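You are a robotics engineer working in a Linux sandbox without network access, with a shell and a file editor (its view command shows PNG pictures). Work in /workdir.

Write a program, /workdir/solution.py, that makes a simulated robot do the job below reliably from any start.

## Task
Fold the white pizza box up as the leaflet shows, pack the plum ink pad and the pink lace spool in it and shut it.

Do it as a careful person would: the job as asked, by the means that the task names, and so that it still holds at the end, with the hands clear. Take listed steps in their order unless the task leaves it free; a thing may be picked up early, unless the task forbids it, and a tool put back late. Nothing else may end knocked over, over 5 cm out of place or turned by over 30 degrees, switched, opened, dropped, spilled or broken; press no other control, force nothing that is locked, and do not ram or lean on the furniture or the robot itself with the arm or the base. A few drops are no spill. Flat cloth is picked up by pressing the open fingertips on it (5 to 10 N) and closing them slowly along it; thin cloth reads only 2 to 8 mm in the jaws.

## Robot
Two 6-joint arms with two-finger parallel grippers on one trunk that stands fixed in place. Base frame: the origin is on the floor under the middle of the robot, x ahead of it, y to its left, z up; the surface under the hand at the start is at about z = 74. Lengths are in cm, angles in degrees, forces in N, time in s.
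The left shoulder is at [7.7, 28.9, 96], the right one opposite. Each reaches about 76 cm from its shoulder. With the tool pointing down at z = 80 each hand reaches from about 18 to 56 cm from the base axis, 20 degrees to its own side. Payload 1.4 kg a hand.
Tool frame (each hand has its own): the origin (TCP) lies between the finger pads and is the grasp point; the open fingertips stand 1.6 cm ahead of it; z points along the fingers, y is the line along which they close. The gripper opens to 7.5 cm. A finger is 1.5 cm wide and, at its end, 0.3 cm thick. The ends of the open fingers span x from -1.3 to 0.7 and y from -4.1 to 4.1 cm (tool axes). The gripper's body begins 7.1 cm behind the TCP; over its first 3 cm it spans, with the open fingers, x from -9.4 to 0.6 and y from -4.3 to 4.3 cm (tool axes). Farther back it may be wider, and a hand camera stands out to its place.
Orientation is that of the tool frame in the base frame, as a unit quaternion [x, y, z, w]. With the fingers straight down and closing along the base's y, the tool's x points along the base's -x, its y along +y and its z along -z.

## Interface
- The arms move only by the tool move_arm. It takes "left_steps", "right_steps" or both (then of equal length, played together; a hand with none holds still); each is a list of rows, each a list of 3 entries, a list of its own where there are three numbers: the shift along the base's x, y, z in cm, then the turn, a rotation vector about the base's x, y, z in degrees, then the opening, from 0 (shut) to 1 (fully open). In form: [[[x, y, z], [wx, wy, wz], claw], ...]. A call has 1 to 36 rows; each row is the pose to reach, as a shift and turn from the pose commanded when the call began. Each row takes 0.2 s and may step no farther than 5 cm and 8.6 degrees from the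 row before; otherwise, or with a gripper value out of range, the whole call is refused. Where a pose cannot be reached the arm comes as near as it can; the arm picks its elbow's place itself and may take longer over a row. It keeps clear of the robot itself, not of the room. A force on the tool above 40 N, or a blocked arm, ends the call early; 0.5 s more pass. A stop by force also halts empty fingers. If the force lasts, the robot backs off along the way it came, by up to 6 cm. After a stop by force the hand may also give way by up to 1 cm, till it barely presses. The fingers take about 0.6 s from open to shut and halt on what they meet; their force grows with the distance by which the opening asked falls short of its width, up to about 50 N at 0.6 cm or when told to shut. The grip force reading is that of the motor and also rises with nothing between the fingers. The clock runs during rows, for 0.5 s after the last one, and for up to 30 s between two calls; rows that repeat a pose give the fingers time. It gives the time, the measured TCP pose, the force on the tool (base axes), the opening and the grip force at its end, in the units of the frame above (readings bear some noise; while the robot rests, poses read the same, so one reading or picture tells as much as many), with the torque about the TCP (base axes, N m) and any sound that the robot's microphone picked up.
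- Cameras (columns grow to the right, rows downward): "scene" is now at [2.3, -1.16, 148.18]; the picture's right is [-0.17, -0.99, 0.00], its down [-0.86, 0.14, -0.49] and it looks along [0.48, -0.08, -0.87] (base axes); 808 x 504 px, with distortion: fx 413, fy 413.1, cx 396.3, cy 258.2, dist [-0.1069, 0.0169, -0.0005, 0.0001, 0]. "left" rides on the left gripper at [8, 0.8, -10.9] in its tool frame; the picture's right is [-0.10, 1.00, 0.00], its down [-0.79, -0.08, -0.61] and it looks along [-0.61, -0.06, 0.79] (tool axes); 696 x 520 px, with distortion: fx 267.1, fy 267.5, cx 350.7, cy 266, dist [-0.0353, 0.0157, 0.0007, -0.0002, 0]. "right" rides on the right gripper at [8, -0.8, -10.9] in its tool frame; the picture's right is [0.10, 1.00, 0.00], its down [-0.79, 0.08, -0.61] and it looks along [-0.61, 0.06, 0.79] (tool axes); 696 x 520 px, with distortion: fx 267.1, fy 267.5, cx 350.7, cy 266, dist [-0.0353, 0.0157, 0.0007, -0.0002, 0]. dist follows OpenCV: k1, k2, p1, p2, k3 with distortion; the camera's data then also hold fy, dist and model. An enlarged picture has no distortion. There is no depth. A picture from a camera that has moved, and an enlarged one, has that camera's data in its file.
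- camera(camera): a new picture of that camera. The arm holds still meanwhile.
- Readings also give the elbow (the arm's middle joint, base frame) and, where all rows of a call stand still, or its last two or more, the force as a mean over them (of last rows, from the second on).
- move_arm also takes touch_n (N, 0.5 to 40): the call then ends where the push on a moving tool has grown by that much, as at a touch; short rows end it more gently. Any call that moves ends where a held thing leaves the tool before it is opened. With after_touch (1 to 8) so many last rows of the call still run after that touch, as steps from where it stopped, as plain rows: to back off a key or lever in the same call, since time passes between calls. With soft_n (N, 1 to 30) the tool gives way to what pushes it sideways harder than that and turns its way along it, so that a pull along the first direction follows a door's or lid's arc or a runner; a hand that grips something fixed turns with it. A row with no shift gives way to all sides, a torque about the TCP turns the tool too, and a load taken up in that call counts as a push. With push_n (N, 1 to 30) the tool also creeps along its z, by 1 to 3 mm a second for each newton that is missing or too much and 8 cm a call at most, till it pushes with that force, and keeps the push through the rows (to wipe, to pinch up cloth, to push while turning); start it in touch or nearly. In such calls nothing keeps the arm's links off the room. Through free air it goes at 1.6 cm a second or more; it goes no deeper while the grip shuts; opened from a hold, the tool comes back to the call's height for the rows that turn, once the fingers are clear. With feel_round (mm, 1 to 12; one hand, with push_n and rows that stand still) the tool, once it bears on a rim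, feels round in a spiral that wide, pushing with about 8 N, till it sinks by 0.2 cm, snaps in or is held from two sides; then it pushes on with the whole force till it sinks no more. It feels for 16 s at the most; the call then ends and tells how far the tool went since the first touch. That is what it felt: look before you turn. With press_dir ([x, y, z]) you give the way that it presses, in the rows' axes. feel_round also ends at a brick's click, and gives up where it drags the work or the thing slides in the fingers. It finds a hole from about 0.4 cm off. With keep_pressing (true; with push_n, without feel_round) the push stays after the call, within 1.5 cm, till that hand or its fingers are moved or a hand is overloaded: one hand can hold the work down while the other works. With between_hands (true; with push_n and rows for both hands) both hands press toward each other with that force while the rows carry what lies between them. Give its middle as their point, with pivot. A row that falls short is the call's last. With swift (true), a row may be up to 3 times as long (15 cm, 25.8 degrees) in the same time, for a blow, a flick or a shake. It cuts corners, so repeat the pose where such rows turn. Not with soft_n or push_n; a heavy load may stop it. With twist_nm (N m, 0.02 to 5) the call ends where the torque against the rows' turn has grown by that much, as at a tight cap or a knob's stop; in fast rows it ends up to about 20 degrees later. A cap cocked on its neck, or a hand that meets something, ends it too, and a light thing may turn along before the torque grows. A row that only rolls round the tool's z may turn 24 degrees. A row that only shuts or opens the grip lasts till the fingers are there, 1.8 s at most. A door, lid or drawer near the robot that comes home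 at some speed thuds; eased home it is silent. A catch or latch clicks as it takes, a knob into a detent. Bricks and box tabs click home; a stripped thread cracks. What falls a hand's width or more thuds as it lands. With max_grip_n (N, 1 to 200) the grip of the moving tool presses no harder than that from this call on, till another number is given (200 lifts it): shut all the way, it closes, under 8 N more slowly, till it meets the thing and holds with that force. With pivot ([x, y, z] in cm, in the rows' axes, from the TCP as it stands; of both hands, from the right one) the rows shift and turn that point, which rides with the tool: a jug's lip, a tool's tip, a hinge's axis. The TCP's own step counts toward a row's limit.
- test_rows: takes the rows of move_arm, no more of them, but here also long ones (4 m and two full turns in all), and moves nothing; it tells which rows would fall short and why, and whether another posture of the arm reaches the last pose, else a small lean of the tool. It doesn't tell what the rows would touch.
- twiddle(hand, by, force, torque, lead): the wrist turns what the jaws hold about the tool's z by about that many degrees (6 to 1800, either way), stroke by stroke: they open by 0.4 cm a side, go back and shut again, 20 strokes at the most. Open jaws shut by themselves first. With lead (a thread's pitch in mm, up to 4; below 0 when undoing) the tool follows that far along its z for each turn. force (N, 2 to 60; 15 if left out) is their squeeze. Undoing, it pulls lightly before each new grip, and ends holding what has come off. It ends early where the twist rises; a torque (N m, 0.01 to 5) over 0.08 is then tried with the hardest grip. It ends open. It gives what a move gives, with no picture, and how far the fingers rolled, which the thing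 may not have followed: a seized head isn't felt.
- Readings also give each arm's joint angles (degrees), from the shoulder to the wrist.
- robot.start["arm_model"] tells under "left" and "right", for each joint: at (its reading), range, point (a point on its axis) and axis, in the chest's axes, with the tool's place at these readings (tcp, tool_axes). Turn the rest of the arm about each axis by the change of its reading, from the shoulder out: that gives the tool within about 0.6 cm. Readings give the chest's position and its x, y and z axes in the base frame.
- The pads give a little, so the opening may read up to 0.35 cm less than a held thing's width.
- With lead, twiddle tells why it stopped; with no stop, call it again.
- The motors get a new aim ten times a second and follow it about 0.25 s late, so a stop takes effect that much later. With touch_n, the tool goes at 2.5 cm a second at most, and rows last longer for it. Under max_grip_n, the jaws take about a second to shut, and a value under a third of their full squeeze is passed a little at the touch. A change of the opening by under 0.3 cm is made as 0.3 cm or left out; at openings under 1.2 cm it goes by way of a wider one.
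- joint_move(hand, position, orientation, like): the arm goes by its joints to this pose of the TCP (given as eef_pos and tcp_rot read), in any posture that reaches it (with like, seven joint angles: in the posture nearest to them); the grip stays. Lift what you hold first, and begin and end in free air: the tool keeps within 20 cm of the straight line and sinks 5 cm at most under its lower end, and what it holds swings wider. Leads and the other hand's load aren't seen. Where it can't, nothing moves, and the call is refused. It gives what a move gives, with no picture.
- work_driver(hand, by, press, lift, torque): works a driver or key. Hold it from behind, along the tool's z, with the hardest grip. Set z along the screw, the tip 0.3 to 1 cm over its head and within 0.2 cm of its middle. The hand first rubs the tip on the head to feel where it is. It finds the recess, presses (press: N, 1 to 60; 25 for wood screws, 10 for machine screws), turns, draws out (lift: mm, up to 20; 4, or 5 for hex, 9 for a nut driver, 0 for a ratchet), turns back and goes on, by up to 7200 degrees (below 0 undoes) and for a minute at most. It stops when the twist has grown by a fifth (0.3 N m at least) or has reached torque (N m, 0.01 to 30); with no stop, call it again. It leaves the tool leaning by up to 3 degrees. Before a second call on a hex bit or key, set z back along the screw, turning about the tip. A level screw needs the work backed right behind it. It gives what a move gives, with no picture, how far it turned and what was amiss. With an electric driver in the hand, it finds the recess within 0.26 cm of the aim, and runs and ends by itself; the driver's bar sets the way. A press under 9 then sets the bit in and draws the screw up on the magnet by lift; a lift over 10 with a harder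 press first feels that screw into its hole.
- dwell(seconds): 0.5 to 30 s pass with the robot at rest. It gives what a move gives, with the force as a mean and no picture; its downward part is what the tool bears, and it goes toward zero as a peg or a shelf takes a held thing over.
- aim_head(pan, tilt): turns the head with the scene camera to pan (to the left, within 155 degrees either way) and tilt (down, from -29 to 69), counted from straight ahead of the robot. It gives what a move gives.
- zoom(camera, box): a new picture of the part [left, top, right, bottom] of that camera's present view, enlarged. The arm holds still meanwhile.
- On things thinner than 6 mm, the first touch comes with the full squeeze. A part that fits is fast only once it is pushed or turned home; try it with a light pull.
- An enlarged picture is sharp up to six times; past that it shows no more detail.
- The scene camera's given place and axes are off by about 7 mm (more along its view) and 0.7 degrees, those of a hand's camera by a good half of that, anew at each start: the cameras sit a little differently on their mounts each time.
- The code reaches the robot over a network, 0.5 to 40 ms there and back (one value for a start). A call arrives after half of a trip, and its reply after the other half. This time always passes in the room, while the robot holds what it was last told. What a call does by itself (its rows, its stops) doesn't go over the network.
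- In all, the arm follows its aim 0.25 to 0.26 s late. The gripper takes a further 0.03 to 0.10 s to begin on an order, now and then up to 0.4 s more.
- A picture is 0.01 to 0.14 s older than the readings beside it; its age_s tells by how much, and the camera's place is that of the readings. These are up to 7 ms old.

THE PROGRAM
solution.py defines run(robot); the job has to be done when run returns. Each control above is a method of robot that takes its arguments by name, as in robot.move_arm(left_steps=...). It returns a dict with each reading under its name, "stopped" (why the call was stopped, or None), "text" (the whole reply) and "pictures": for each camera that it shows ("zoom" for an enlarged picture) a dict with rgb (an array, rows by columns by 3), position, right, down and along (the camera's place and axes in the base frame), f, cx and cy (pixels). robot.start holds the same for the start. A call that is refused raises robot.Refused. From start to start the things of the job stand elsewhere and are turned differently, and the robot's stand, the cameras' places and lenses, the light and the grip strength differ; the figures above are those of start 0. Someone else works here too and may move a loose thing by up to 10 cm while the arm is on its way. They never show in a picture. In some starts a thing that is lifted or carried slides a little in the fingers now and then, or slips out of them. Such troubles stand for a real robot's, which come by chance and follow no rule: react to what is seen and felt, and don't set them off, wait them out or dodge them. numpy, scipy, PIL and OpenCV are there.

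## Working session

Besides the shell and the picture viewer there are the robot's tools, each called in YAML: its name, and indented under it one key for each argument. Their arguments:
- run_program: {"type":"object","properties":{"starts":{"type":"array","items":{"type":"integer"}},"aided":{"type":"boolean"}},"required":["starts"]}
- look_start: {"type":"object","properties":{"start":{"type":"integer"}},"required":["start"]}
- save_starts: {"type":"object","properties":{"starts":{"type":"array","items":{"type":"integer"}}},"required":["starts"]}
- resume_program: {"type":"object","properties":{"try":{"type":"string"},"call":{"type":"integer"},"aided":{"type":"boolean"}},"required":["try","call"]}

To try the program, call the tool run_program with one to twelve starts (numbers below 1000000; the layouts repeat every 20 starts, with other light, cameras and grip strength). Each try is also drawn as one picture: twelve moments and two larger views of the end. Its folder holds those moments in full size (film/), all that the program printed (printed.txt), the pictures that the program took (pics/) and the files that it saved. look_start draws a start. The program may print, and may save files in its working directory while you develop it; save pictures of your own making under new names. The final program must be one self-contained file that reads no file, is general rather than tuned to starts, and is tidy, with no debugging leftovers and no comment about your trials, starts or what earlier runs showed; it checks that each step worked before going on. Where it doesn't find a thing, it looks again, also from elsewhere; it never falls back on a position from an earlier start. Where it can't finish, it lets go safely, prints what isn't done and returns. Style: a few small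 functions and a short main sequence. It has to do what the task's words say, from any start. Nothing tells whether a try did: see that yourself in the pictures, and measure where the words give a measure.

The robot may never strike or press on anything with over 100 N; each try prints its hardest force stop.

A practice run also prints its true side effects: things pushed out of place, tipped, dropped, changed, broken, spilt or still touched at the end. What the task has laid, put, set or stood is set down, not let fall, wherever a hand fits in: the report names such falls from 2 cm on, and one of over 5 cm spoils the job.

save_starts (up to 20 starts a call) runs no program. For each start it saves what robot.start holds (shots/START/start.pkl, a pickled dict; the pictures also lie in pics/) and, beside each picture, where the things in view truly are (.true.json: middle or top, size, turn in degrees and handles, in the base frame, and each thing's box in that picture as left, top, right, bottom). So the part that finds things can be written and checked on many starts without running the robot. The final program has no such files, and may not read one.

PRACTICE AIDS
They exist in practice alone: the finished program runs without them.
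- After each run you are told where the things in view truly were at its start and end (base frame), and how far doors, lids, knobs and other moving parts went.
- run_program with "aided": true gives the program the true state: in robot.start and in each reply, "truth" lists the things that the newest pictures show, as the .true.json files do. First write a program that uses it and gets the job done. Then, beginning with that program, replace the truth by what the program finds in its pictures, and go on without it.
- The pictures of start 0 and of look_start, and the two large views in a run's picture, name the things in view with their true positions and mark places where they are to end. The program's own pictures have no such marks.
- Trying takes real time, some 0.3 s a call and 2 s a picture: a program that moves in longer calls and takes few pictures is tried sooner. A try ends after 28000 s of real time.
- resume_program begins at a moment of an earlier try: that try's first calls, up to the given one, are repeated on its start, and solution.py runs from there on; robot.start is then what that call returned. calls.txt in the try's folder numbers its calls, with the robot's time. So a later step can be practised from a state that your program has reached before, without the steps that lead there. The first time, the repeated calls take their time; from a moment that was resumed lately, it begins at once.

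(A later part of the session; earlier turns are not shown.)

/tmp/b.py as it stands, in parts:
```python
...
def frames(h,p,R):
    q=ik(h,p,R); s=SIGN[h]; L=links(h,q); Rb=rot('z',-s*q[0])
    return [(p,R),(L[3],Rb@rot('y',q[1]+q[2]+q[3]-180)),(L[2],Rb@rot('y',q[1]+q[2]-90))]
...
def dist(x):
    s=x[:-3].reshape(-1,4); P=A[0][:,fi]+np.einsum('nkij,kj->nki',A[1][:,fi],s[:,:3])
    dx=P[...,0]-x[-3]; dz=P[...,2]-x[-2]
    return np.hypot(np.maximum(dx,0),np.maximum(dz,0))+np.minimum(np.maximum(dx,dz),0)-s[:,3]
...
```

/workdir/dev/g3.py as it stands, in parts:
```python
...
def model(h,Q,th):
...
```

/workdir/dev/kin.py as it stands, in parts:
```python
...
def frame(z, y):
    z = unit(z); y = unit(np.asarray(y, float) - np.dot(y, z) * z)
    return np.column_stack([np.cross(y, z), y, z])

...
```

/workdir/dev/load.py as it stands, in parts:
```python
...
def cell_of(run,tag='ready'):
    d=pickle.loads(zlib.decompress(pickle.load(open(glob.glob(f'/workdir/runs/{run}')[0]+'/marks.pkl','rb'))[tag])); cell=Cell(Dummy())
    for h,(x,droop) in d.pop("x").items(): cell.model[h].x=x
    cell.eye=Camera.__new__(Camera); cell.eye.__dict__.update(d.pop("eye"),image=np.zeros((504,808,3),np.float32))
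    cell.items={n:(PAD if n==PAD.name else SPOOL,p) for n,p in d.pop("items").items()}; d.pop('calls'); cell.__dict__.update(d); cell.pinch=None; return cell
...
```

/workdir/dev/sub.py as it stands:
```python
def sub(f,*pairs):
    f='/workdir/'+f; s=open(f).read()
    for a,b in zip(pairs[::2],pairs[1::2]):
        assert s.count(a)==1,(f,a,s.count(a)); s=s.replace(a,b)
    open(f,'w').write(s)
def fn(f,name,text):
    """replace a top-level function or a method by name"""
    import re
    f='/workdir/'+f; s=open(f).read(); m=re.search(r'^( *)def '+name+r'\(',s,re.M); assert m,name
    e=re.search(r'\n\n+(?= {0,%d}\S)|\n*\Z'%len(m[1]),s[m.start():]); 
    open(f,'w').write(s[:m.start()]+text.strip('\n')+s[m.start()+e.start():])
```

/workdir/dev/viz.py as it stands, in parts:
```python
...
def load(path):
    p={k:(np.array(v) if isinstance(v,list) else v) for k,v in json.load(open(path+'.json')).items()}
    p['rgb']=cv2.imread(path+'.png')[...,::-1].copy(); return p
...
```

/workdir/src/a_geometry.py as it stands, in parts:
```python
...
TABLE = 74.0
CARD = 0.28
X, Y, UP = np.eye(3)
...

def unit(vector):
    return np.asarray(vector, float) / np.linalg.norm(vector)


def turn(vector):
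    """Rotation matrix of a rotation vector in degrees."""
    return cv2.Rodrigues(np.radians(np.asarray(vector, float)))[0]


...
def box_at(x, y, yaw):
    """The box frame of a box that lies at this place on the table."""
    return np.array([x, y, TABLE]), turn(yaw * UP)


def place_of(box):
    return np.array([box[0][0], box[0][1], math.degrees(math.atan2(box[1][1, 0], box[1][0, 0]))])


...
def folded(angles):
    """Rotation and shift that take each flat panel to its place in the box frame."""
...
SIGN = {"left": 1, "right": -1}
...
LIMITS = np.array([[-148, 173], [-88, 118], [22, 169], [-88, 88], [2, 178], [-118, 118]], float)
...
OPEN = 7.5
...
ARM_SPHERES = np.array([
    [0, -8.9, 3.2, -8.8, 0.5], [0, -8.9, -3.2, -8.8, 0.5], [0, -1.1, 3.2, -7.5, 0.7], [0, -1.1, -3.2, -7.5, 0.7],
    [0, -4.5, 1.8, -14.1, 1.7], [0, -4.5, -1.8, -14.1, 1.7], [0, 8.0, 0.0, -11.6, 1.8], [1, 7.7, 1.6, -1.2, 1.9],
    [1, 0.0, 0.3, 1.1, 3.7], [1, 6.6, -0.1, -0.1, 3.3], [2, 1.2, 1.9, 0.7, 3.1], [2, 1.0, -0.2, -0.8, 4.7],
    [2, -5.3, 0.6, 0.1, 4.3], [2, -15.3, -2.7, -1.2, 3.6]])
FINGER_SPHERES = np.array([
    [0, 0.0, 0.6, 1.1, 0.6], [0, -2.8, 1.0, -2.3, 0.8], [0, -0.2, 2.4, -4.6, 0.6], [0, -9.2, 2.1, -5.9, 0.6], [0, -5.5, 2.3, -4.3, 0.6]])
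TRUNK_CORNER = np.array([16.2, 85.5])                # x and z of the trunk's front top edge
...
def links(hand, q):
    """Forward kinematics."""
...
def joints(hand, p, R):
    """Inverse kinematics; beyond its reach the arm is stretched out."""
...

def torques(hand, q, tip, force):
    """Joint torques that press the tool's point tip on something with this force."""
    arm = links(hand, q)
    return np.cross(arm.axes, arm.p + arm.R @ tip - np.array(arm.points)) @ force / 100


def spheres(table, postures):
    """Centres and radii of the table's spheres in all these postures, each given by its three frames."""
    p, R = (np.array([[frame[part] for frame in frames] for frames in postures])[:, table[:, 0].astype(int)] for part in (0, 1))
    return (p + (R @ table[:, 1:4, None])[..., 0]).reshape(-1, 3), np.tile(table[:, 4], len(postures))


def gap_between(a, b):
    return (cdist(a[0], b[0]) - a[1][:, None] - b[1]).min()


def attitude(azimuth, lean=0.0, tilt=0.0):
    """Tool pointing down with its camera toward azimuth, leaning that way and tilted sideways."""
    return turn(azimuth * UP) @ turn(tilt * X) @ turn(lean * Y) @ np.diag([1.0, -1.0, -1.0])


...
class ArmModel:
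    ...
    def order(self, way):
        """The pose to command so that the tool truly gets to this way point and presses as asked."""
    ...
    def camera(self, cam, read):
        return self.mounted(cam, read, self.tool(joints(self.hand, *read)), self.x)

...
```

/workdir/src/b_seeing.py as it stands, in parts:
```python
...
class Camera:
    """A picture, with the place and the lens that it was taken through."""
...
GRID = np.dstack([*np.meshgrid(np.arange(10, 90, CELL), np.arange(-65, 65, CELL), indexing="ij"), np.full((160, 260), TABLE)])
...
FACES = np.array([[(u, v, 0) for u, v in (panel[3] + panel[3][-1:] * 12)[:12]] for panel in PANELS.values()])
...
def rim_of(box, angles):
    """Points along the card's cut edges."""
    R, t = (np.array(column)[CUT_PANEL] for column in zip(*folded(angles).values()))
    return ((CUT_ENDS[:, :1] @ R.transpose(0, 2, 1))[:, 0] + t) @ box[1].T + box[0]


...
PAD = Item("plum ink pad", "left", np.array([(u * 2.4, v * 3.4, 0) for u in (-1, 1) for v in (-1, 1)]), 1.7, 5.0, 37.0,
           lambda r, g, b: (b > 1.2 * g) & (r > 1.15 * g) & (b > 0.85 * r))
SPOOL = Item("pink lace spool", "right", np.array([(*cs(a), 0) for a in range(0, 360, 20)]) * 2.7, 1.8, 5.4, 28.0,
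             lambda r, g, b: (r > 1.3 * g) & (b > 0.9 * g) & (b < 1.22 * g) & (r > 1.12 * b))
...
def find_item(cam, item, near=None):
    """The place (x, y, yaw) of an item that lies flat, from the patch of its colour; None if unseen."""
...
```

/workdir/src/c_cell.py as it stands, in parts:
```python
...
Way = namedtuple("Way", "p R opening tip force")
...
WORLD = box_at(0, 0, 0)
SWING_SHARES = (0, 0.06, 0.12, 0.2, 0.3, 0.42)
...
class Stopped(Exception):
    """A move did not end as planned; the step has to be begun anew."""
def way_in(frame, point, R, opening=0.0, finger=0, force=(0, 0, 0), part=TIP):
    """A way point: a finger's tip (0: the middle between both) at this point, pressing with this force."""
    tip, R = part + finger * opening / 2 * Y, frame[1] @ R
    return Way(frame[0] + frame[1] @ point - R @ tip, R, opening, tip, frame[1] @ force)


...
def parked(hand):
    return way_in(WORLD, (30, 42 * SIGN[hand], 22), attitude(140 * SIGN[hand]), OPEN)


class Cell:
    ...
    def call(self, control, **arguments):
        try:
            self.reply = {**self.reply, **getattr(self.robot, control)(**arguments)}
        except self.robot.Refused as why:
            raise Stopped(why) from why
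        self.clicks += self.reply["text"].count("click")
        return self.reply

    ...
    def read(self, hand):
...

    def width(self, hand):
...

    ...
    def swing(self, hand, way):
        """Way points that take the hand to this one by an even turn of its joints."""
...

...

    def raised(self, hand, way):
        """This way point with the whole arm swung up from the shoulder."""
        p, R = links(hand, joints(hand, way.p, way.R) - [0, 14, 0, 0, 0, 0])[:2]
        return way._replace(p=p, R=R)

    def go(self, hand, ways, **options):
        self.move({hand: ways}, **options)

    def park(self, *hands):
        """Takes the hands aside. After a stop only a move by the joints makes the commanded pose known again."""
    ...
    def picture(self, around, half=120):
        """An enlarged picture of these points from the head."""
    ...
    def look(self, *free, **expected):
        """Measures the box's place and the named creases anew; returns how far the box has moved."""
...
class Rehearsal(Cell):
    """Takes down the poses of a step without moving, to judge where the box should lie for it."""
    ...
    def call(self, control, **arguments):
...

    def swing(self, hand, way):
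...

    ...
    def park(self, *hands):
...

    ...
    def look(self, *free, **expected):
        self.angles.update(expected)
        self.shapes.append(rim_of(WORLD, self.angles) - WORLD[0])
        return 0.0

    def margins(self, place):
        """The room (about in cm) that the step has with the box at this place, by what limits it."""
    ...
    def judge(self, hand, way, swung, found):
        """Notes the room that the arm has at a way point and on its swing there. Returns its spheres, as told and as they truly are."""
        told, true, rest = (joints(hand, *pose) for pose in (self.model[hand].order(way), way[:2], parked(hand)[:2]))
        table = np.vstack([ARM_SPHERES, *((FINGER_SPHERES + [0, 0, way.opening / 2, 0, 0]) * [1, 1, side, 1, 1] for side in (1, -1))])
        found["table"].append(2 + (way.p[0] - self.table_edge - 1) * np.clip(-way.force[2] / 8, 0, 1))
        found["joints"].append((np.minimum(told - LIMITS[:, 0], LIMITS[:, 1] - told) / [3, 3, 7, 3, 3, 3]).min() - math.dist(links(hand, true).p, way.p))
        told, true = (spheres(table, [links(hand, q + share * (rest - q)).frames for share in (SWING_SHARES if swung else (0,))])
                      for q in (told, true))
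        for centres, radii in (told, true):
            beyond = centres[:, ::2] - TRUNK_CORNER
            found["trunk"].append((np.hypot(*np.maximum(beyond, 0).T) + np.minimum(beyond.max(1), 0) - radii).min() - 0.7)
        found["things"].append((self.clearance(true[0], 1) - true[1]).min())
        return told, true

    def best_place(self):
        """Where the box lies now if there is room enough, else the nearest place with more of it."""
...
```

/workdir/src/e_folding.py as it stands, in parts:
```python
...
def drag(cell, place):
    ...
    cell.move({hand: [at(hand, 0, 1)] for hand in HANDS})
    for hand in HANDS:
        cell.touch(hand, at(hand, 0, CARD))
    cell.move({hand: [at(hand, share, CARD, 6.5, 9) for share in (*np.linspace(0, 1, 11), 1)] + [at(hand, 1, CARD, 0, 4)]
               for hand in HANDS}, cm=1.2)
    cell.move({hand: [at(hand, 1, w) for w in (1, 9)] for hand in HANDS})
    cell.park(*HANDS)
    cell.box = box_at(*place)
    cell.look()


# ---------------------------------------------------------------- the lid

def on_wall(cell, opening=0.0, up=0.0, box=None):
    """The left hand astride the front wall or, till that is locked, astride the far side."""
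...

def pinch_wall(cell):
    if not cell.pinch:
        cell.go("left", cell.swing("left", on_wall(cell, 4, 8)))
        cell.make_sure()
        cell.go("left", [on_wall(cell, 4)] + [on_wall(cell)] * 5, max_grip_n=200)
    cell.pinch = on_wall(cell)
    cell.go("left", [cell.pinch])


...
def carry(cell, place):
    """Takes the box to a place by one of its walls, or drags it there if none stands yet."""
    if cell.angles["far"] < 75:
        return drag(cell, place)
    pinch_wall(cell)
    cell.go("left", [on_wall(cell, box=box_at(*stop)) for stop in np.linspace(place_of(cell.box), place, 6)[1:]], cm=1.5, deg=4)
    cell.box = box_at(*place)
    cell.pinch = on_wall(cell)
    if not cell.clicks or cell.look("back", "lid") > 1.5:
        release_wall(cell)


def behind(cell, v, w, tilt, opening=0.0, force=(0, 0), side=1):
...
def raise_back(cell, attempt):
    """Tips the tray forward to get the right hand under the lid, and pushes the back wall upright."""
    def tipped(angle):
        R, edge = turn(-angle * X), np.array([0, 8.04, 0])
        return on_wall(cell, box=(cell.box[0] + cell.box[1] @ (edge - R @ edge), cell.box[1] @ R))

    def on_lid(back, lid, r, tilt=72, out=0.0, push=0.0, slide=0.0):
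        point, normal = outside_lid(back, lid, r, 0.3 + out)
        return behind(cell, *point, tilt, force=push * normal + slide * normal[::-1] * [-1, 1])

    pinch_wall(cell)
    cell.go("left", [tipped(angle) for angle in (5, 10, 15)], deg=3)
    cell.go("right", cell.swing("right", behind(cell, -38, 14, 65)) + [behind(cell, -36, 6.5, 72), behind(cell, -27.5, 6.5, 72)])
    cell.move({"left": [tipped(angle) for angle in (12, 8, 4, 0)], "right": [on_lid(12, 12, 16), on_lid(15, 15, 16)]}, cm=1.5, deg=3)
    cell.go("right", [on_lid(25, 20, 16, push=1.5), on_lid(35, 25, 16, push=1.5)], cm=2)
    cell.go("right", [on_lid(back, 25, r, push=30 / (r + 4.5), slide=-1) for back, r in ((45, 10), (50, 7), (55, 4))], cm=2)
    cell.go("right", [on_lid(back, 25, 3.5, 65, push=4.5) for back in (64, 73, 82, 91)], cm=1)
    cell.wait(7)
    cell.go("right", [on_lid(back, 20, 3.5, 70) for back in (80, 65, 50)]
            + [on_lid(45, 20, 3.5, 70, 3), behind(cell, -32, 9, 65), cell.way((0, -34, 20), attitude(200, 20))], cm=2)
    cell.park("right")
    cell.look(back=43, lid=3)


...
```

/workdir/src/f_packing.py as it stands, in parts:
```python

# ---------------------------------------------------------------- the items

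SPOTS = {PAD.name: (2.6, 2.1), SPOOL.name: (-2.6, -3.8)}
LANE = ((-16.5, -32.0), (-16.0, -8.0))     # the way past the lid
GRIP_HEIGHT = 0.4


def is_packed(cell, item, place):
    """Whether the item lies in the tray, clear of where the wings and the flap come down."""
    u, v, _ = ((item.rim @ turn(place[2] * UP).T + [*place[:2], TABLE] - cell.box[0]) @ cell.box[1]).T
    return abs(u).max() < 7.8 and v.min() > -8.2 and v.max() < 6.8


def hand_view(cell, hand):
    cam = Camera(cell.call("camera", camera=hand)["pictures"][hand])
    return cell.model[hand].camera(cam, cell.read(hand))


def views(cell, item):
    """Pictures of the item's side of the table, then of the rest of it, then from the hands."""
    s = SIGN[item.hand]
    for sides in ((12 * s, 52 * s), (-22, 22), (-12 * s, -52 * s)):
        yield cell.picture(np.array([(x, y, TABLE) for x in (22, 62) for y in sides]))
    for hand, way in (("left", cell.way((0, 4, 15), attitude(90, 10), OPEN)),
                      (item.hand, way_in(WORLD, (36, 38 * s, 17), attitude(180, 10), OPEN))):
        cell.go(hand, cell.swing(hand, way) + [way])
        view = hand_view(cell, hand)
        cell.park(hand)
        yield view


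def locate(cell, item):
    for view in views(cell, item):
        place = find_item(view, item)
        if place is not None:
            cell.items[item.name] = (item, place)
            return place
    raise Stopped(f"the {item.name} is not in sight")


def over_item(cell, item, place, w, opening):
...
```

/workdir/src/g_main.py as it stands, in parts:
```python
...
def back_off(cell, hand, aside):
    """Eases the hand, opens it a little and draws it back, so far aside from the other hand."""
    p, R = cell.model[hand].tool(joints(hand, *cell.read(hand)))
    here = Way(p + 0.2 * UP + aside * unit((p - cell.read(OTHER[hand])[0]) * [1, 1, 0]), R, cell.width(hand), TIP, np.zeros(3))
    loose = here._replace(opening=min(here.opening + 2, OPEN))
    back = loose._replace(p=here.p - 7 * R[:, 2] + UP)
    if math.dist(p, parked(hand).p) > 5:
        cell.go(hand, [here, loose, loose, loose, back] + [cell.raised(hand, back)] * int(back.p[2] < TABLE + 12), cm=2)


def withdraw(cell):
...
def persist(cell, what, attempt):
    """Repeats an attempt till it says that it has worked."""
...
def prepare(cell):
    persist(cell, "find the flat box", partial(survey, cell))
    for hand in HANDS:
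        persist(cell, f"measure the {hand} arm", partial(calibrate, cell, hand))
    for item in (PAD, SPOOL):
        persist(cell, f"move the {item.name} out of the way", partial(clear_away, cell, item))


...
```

```bash
cd /workdir && cat > /tmp/ed.py <<'EOF'
exec(open('/workdir/dev/sub.py').read())
sub('src/a_geometry.py','''def spheres(table, postures):
    """Centres and radii of the table's spheres in all these postures, each given by its three frames."""
    p, R = (np.array([[frame[part] for frame in frames] for frames in postures])[:, table[:, 0].astype(int)] for part in (0, 1))
''','''def spheres(hand, postures, opening):
    """Centres and radii of the spheres that make up the arm, in all these postures."""
    table = np.vstack([ARM_SPHERES, *((FINGER_SPHERES + [0, 0, opening / 2, 0, 0]) * [1, 1, side, 1, 1] for side in (1, -1))])
    arms = [links(hand, q) for q in postures]
    p, R = (np.array([[frame[part] for frame in arm.frames] for arm in arms])[:, table[:, 0].astype(int)] for part in (0, 1))
''',
'''def unit(vector):''','''def within_limits(q):
    return np.minimum(q - LIMITS[:, 0], LIMITS[:, 1] - q)


def unit(vector):''')
s=open('src/a_geometry.py').read()
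w='''def within_limits(q):
    return np.minimum(q - LIMITS[:, 0], LIMITS[:, 1] - q)


'''
s=s.replace(w,'').replace('def torques(',w.replace('(q):\n','(q):\n    """How far each joint is from its nearer end."""\n')+'def torques(')
open('src/a_geometry.py','w').write(s)
fn('src/b_seeing.py','rim_of','''
def skin_of(box, angles):
    """Points all over the card."""
    R, t = (np.array(column) for column in zip(*folded(angles).values()))
    edges = np.hstack(np.linspace(FACES, np.roll(FACES, 1, axis=1), 14))
    flat = np.hstack(np.linspace(edges, (FACES.min(1) + FACES.max(1))[:, None] / 2 + 0 * edges, 3, endpoint=False))
    return np.unique((flat @ R.transpose(0, 2, 1) + t[:, None]).reshape(-1, 3).round(1), axis=0) @ box[1].T + box[0]
''')
sub('src/b_seeing.py',' / 2 + 0 * edges, 3',' / 2, 3')
sub('src/c_cell.py','rim_of(WORLD','skin_of(WORLD',
'''        table = np.vstack([ARM_SPHERES, *((FINGER_SPHERES + [0, 0, way.opening / 2, 0, 0]) * [1, 1, side, 1, 1] for side in (1, -1))])
''','',
'(np.minimum(told - LIMITS[:, 0], LIMITS[:, 1] - told) /','(within_limits(told) /',
'''(spheres(table, [links(hand, q + share * (rest - q)).frames for share in (SWING_SHARES if swung else (0,))])
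                      for q in (told, true))''','''(spheres(hand, [q + share * (rest - q) for share in (SWING_SHARES if swung else (0,))], way.opening) for q in (told, true))''',
'''    def raised(self, hand, way):
        """This way point with the whole arm swung up from the shoulder."""
        p, R = links(hand, joints(hand, way.p, way.R) - [0, 14, 0, 0, 0, 0])[:2]
        return way._replace(p=p, R=R)

''','')
sub('src/g_main.py','''    back = loose._replace(p=here.p - 7 * R[:, 2] + UP)
    if math.dist(p, parked(hand).p) > 5:
        cell.go(hand, [here, loose, loose, loose, back] + [cell.raised(hand, back)] * int(back.p[2] < TABLE + 12), cm=2)
''','''    back = loose._replace(p=here.p - 7 * R[:, 2] + UP)
    raised = Way(*links(hand, joints(hand, back.p, R) - [0, 14, 0, 0, 0, 0])[:2], *loose[2:])
    if math.dist(p, parked(hand).p) > 5:
        cell.go(hand, [here, loose, loose, loose, back] + [raised] * int(back.p[2] < TABLE + 17), cm=2)
''',
'''        cell.look()
        if is_packed(cell, item, locate(cell, item)):
            del cell.items[item.name]
            return True
''','''        cell.look("back", "lid")
        if is_packed(cell, item, locate(cell, item)):
            return True
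''',
'''    for item in (PAD, SPOOL):
        persist(cell, f"pack''','''    for item in (PAD, SPOOL, PAD):    # packing the second may have upset the first
        persist(cell, f"pack''')
sub('src/e_folding.py','''[on_wall(cell)] * 5, max_grip_n=200)
''','''[on_wall(cell)] * 5, max_grip_n=200)
        if cell.clicks and not 0.4 < cell.width("left") < 1.5:
            raise Stopped("the front wall is not in the fingers")
''',
'''    pinch_wall(cell)
    cell.go("left", [tipped(angle) for angle in (5, 10, 15)], deg=3)''','''    end = 16 if cell.angles["flap"] < 20 else 12.5
    pinch_wall(cell)
    cell.go("left", [tipped(angle) for angle in (5, 10, 15)], deg=3)''',
'[on_lid(12, 12, 16), on_lid(15, 15, 16)]','[on_lid(12, 12, end), on_lid(15, 15, end)]',
'[on_lid(25, 20, 16, push=1.5), on_lid(35, 25, 16, push=1.5)]','[on_lid(25, 20, end, push=1.5), on_lid(35, 25, end, push=1.5)]')
open('src/f_packing.py','w').write('''

# ---------------------------------------------------------------- the items

SPOTS = {PAD.name: (2.6, 2.1), SPOOL.name: (-2.6, -3.8)}
LANE = ((-16.5, -32.0), (-16.0, -5.0))     # the way past the lid
GRIP_HEIGHT = 0.4


def top_of(item, place):
    return item.rim @ turn(place[2] * UP).T + [*place[:2], TABLE + item.height]


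def in_box_frame(cell, points):
    return (points - cell.box[0]) @ cell.box[1]


def is_packed(cell, item, place):
    """Whether the item lies in the tray, clear of where the wings and the flap come down."""
    u, v, _ = in_box_frame(cell, top_of(item, place)).T
    return abs(u).max() < 7.8 and v.min() > -8.2 and v.max() < 6.8


def hand_view(cell, hand):
    cam = Camera(cell.call("camera", camera=hand)["pictures"][hand])
    return cell.model[hand].camera(cam, cell.read(hand))


def views(cell, item):
    """Pictures of the item's side of the table, then of the rest of it, then from the hands."""
    s = SIGN[item.hand]
    for sides in ((12 * s, 52 * s), (-22, 22), (-12 * s, -52 * s)):
        yield cell.picture(np.array([(x, y, TABLE) for x in (22, 62) for y in sides]))
    for hand, way in (("left", cell.way((0, 4, 15), attitude(90, 10), OPEN)),
                      (item.hand, way_in(WORLD, (36, 38 * s, 17), attitude(180, 10), OPEN))):
        cell.go(hand, cell.swing(hand, way) + [way])
        view = hand_view(cell, hand)
        cell.park(hand)
        yield view


def locate(cell, item):
    """Finds an item, and notes it as something to keep clear of unless it lies in the tray."""
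    cell.items.pop(item.name, None)
    for view in views(cell, item):
        place = find_item(view, item)
        if place is not None:
            if abs(in_box_frame(cell, top_of(item, place).mean(0))).max() > 8.6:
                cell.items[item.name] = (item, place)
            return place
    raise Stopped(f"the {item.name} is not in sight")


def in_the_way(cell):
    """Points on what stands up from the table: the box's walls, its lid and the loose items."""
    points = np.vstack([skin_of(cell.box, cell.angles), *(top_of(*known) for known in cell.items.values())])
    return np.vstack([points[points[:, 2] > TABLE + 0.7], np.zeros(3)])


def room_among(things, hand, postures, opening):
    return gap_between(spheres(hand, postures, opening), (things, 0))


def over(R, place, w, opening=0.0):
    """The pads' middle over this place, the fingertips w above the table."""
    return way_in(WORLD, np.array([*place[:2], w]) + 0.9 * R[:, 0], R, opening)


def attitude_for(cell, item, place, opening):
    """An upright attitude in which the hand has room to come down on the item at this place."""
    def room(R):
        told = joints(hand, *cell.model[hand].order(over(R, place, 1)))
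        descent = [joints(hand, *over(R, place, w)[:2]) for w in (GRIP_HEIGHT, 2.5, 5, 8)]
        return min(within_limits(told).min() / 24, room_among(things, hand, descent, opening), 0.5)

    hand, things = item.hand, in_the_way(cell)
    own, turns = ((place[2] + 90) % 180 - 90, (90, 270)) if item is PAD else (0, (90, 120, 150, 60, 180, 30))
    return max((attitude(own + SIGN[hand] * more, 0, tilt) for tilt in (0, 5, -5, 10, -10) for more in turns), key=room)


def above(cell, hand, way):
    """A point over this way point from which the hand can swing past the box to its parking place."""
    things, rest = in_the_way(cell), joints(hand, *parked(hand)[:2])
    for up in (7, 10, 13, 16, 20):
        if room_among(things, hand, np.linspace(joints(hand, way.p + up * UP, way.R), rest, 16), way.opening) > 2:
            break
    return way._replace(p=way.p + up * UP)


def pick(cell, item):
    """Grips an item, after a close look at it. Returns its place and the hand's attitude."""
    hand, place = item.hand, locate(cell, item)
    cell.items.pop(item.name, None)
    for _ in range(4):
        R = attitude_for(cell, item, place, OPEN)
        cell.go(hand, cell.swing(hand, above(cell, hand, over(R, place, 1, OPEN))))
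        cell.go(hand, [over(R, place, 5.3, OPEN)] * 2)
        before, place = place, find_item(hand_view(cell, hand), item, place)
        if place is None:
            raise Stopped(f"the {item.name} is gone")
        if math.dist(place[:2], before[:2]) < 1.5:
            break
    if item is PAD:
        R = turn(((place[2] - before[2] + 90) % 180 - 90) * UP) @ R
    cell.go(hand, [over(R, place, w, OPEN) for w in (3.5, GRIP_HEIGHT, GRIP_HEIGHT)], cm=1)
    cell.go(hand, [over(R, place, GRIP_HEIGHT)] * 7, max_grip_n=14)
    check_grip(cell, item)
    return place, R


def check_grip(cell, item):
    if abs(cell.width(item.hand) - item.width) > 0.8:
        raise Stopped(f"the {item.name} is not in the fingers")


def low_route(cell, item, stops, first, last):
    """Way points along these stops, just high enough to clear what is in the way; the hand turns from first to last."""
    hand, things, ways = item.hand, in_the_way(cell), []
    places = np.vstack([np.linspace(a, b, int(math.dist(a, b) / 1.5) + 2) for a, b in zip(stops, stops[1:])])
    rolls = np.linspace(*(joints(hand, *over(R, place, 1)[:2])[5] for R, place in ((first, stops[0]), (last, stops[-1]))), len(places))
    for place, roll in zip(places, rolls):
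        R = links(hand, np.r_[joints(hand, *over(first, place, 1)[:2])[:5], roll]).R
        below = things[np.linalg.norm(things[:, :2] - place, axis=1) < item.rim.max() + 2.8, 2] - TABLE
        w = below.max(initial=np.interp(place[0], (26, 30), (4.8, 2))) + 1.3 + GRIP_HEIGHT    # higher near the trunk
        while w < 20 and room_among(things, hand, [joints(hand, *over(R, place, w)[:2])], item.width) < 1.2:
            w += 1
        ways.append(over(R, place, w))
    return ways + [over(last, stops[-1], w)]


def bring(cell, item, start, R, stops, end, level):
    """Carries the item that is held from start by the stops to end, and sets it down there."""
    hand, opening = item.hand, item.width + 1.3
    last = over(attitude_for(cell, item, end, opening), end, GRIP_HEIGHT + level)
    cell.go(hand, low_route(cell, item, [start[:2], *stops, end[:2]], R, last.R), cm=2)
    check_grip(cell, item)
    cell.go(hand, [last._replace(p=last.p + 0.8 * UP)], cm=1.5)
    check_grip(cell, item)
    cell.go(hand, [last._replace(force=-3 * UP)] * 2, cm=0.4)
    loose = last._replace(opening=opening)
    cell.go(hand, [loose] * 4 + [above(cell, hand, loose)], cm=2)
    cell.park(hand)


def put_aside(cell, item):
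    """Moves an item that lies where the blank is to be folded to a bare spot beside that."""
    start, R = pick(cell, item)
    x, y = GRID[..., 0], SIGN[item.hand] * GRID[..., 1]
    merit = np.minimum(cell.bare, 6) - 0.03 * abs(x - start[0]) - abs(y - item.keep_off - 6) / 4
    merit[(x > 52) | (x < max(cell.table_edge + 4, 28))] -= 9
    bring(cell, item, start, R, [], np.array([*GRID[np.unravel_index(merit.argmax(), merit.shape)][:2], 0]), 0)


def try_packing(cell):
    """The poses that packing passes through; the weight of the item keeps them over the table."""
    for item in (PAD, SPOOL):
        stops = [(*stop, 6) for stop in LANE if item is SPOOL] + [(*SPOTS[item.name], 1)]
        cell.go(item.hand, [cell.way(stop, attitude(90 * SIGN[item.hand]), OPEN, force=-1.5 * UP) for stop in stops])
        cell.park(item.hand)


def pack(cell, item):
    start, R = pick(cell, item)
    u, v, _ = in_box_frame(cell, top_of(item, start).mean(0))
    stops = [stop for stop in LANE if stop[1] > v - (8 if u > -12 else 0) and v < -9] + [SPOTS[item.name]]
    *stops, end = ((cell.box[0] + cell.box[1] @ (*stop, 0))[:2] for stop in stops)
    bring(cell, item, start, R, stops, np.array([*end, place_of(cell.box)[2]]), CARD)
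''')
sub('src/f_packing.py','''    stops = [stop for stop in LANE if stop[1] > v - (8 if u > -12 else 0) and v < -9] + [SPOTS[item.name]]
''','''    stops = [*(LANE[u < -12:] if v < -9 else ()), SPOTS[item.name]]
''')
EOF
python3 /tmp/ed.py; grep -n "rim_of\|raised\|over_item" src/*.py dev/*.py | grep -v "^dev/e[0-9]\|steps.py" | head
cat > dev/packtest.py <<'EOF'
exec(open('/workdir/dev/load.py').read())
def test(cell,item,place,label):
    cell.items={}; hand=item.hand; t=time.time()
    R=attitude_for(cell,item,place,OPEN); things=in_the_way(cell)
    up=above(cell,hand,over(R,place,1,OPEN)).p[2]-TABLE-1.52
    rm=room_among(things,hand,[joints(hand,*over(R,place,w)[:2]) for w in (.4,2.5,5,8)],OPEN)
    u,v,_=in_box_frame(cell,top_of(item,place).mean(0))
    stops=[*(LANE[int(u<-12):] if v<-9 else ()),SPOTS[item.name]]
    *stops,end=((cell.box[0]+cell.box[1]@(*s,0))[:2] for s in stops); end=np.array([*end,place_of(cell.box)[2]])
    R2=attitude_for(cell,item,end,item.width+1.3); ways=low_route(cell,item,[place[:2],*stops,end[:2]],R,R2)
    up2=above(cell,hand,over(R2,end,.7,item.width+1.3)).p[2]-TABLE-1.52
    az=lambda R:'%.0f/%.0f'%(math.degrees(math.atan2(R[1,0],R[0,0])),math.degrees(math.asin(R[2,1])))
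    jm=min(within_limits(joints(hand,*cell.model[hand].order(w))).min() for w in ways)
    tr=min((lambda c,r:(np.hypot(*np.maximum(c[:,::2]-TRUNK_CORNER,0).T)+np.minimum((c[:,::2]-TRUNK_CORNER).max(1),0)-r).min())(*spheres(hand,[joints(hand,*cell.model[hand].order(w))],5.4)) for w in ways)
    print(label,f'uv {u:.0f},{v:.0f}',az(R),f'room {rm:.1f} up {up:.0f} ->',az(R2),f'up {up2:.0f} j{jm:.0f} tr{tr:.1f} h',' '.join(f'{w.p[2]-TABLE-1.52:.0f}' for w in ways[::3]),f'{time.time()-t:.1f}s')
for run in ('094_start32','092_start21'):
    cell=cell_of(run,'pack the plum ink pad'); print(run,place_of(cell.box),cell.angles['back'],cell.angles['lid'])
    r=Rehearsal(cell,try_packing,berth=8); p=r.best_place(); print(p,r.margins(p)); cell.box=box_at(*p)
    B=lambda u,v,yaw=0:np.array([*(cell.box[0]+cell.box[1]@(u,v,0))[:2],yaw])
    for pl in ([53,-50,0],[30,-40,0],[45,-30,0],B(-16,-22),B(-16,-10),B(-13,-4),B(-5.7,-4),B(-5.7,-4.8)): test(cell,SPOOL,np.array(pl,float),'spool')
    for pl in ([32,43,0],[52,43,-30],B(3,16,10),B(3,12),B(3,3.6),B(5.8,2)): test(cell,PAD,np.array(pl,float),'pad')
EOF
sed -i 's/LANE\[u < -12:\]/LANE[int(u < -12):]/' src/f_packing.py; python3 dev/packtest.py
```

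```text
src/e_folding.py:63:    """Pins a side and swings the rest of the blank up by its opposite edge, which leaves the side raised a little."""
src/g_main.py:35:    raised = Way(*links(hand, joints(hand, back.p, R) - [0, 14, 0, 0, 0, 0])[:2], *loose[2:])
src/g_main.py:37:        cell.go(hand, [here, loose, loose, loose, back] + [raised] * int(back.p[2] < TABLE + 17), cm=2)
094_start32 [42.48  6.75  0.68] 34.3 12.299999999999997
[42.48  6.75  0.68] {'table': np.float64(1.8782498263902285), 'things': np.float64(3.137260926503753), 'joints': np.float64(3.830791087257055), 'trunk': np.float64(2.7465135302505477), 'arms': 9.0}
spool uv 10,-57 -120/-5 room 23.3 up 8 -> -90/0 up 17 j19 tr4.0 h 4 4 4 4 4 4 4 4 6 6 6 6 6 6 6 6 7 7 7 0.6s
spool uv -13,-47 -90/0 room 15.2 up 8 -> -90/0 up 17 j15 tr3.9 h 4 4 4 4 5 5 5 6 6 6 5 7 7 6 0.4s
spool uv 2,-37 -90/0 room 5.3 up 8 -> -90/0 up 17 j19 tr4.5 h 4 4 4 4 5 6 6 6 6 6 6 6 7 7 7 0.5s
spool uv -16,-22 -90/0 room 1.1 up 14 -> -90/0 up 17 j19 tr5.3 h 6 6 6 6 6 7 7 7 0.4s
spool uv -16,-10 -90/0 room 1.3 up 21 -> -90/0 up 17 j19 tr5.9 h 6 6 5 7 7 6 0.4s
spool uv -13,-4 -180/0 room 1.0 up 21 -> -90/0 up 17 j18 tr9.1 h 7 7 7 0.4s
spool uv -6,-4 -90/0 room 0.9 up 17 -> -90/0 up 17 j19 tr16.6 h 7 6 0.4s
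spool uv -6,-5 -90/0 room 0.9 up 17 -> -90/0 up 17 j19 tr16.7 h 7 6 0.4s
pad uv -10,36 90/0 room 19.0 up 8 -> 91/0 up 8 j14 tr11.8 h 4 4 4 4 4 4 7 7 7 0.2s
pad uv 10,36 -120/0 room 20.9 up 8 -> 91/0 up 8 j17 tr24.1 h 4 4 4 4 4 4 7 7 7 0.2s
pad uv 3,16 100/0 room 1.6 up 8 -> 91/0 up 8 j25 tr24.7 h 4 7 7 7 0.2s
pad uv 3,12 90/0 room 0.7 up 8 -> 91/0 up 8 j26 tr24.7 h 7 7 7 0.2s
pad uv 3,4 90/5 room 0.5 up 8 -> 91/0 up 8 j26 tr24.2 h 7 7 0.2s
pad uv 6,2 90/0 room 1.0 up 8 -> 91/0 up 8 j17 tr24.7 h 7 7 0.2s
092_start21 [42.42  6.43  8.  ] 26.3 14.399999999999999
[42.36  1.06  9.42] {'table': np.float64(3.7968569779994845), 'things': np.float64(1.2331205606460571), 'joints': np.float64(4.0410958839151885), 'trunk': np.float64(1.2086121495565536), 'arms': 9.0}
spool uv 2,-52 -120/0 room 17.5 up 8 -> -90/0 up 14 j23 tr2.7 h 4 4 4 4 4 4 4 4 8 5 4 5 5 6 7 7 7 0.5s
spool uv -19,-38 -120/0 room 9.6 up 8 -> -90/0 up 14 j26 tr2.5 h 4 4 4 4 5 5 5 5 6 7 7 6 0.4s
spool uv -2,-31 -180/0 room 1.2 up 11 -> -90/0 up 14 j32 tr3.8 h 4 4 4 4 4 8 11 9 5 5 6 7 7 7 0.5s
spool uv -16,-22 -60/0 room 1.4 up 11 -> -90/0 up 14 j23 tr1.2 h 4 4 5 5 6 7 7 7 0.4s
spool uv -16,-10 -90/0 room 0.9 up 14 -> -90/0 up 14 j33 tr3.2 h 5 5 5 7 7 6 0.4s
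spool uv -13,-4 -30/0 room 0.9 up 14 -> -90/0 up 14 j22 tr3.0 h 7 7 7 0.4s
spool uv -6,-4 -90/0 room 0.6 up 14 -> -90/0 up 14 j33 tr13.9 h 7 6 0.4s
spool uv -6,-5 -90/0 room 0.6 up 14 -> -90/0 up 14 j33 tr14.0 h 7 6 0.4s
pad uv -3,43 -90/0 room 26.5 up 8 -> 99/0 up 8 j22 tr8.3 h 4 4 4 4 4 4 4 7 7 7 0.3s
pad uv 16,40 -120/0 room 25.2 up 8 -> 99/0 up 8 j22 tr20.4 h 4 4 4 4 4 4 4 7 7 7 0.3s
pad uv 3,16 100/0 room 2.2 up 8 -> 99/0 up 8 j23 tr19.1 h 4 7 7 7 0.2s
pad uv 3,12 90/0 room 0.4 up 8 -> 99/0 up 8 j23 tr19.7 h 7 7 7 0.2s
pad uv 3,4 90/0 room 0.5 up 8 -> 99/0 up 8 j23 tr21.0 h 7 7 0.2s
pad uv 6,2 90/0 room 0.7 up 8 -> 99/0 up 8 j18 tr21.0 h 7 7 0.2s
```

```bash
cd /workdir; ls; ls bak | tail -5; wc -l src/*.py; cat dev/b.py; cat dev/x8.py; cat dev/x3.py
```

```text
bak
dev
pics
runs
shots
solution.py
src
start0
src_084
src_090
src_092
src_094
  254 src/a_geometry.py
  297 src/b_seeing.py
  279 src/c_cell.py
   78 src/d_survey.py
  434 src/e_folding.py
  167 src/f_packing.py
  144 src/g_main.py
 1653 total
#!/usr/bin/env python3
"""b.py exp.py [rundir tag]: src + dev layer + experiment -> solution.py"""
import sys,glob,pickle,base64,zlib
src=''.join(open(f).read() for f in sorted(glob.glob('/workdir/src/*.py')))+open('/workdir/dev/debug.py').read()
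state=None
if len(sys.argv)>2:
    blob=pickle.load(open(glob.glob(f'/workdir/runs/{sys.argv[2]}')[0]+'/marks.pkl','rb'))[sys.argv[3]]
    state=base64.b64encode(blob); print('resume call',pickle.loads(zlib.decompress(blob))['calls'],len(state))
src+=f'STATE={state!r}\n'+open('/workdir/dev/'+sys.argv[1]).read()
compile(src,'solution.py','exec'); open('/workdir/solution.py','w').write(src)
def experiment(cell):
    """whole job with a wrong belief of the box's place before some steps, and one emulated drop per item"""
    DBG.verbose = -1
    rng = np.random.default_rng(int(1000 * abs(cell.read("left")[0][0])))
    step0, go0, dropped, shifted = try_step, Cell.go, set(), set()
    def upset(cell, step, *a):
        if not cell.pinch and step.what not in shifted and rng.random() < 0.45:
            d = np.r_[rng.uniform(3, 10) * np.array(cs(rng.uniform(0, 360))), rng.uniform(-20, 20)]
            cell.box = box_at(*(place_of(cell.box) + d)); say("== UPSET", np.round(d))
        shifted.add(step.what)
        return step0(cell, step, *a)
    def go(self, hand, ways, **o):
        import traceback
        names = [f.name for f in traceback.extract_stack()]
        if "bring" in names and "pack" in names and len(ways) > 8 and hand not in dropped and type(self) is Cell:
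            dropped.add(hand); k = int(rng.uniform(0.15, 0.95) * len(ways)); say("== DROP", hand, k, len(ways), np.round(ways[k].p, 1))
            go0(self, hand, ways[:k + 1] + [ways[k]._replace(opening=OPEN)] * 3, **o); ways = ways[k:]
        go0(self, hand, ways, **o)
    globals()["try_step"] = upset; Cell.go = go
    try: prepare(cell); do_job(cell); print("ALL DONE", DBG.calls)
    except Unfinished as why: withdraw(cell); print("UNFINISHED", why, DBG.calls)
def experiment(cell):
    DBG.verbose=-1
    try: prepare(cell); do_job(cell); print("ALL DONE", DBG.calls)
    except Unfinished as why: withdraw(cell); print("UNFINISHED", why, DBG.calls)
```

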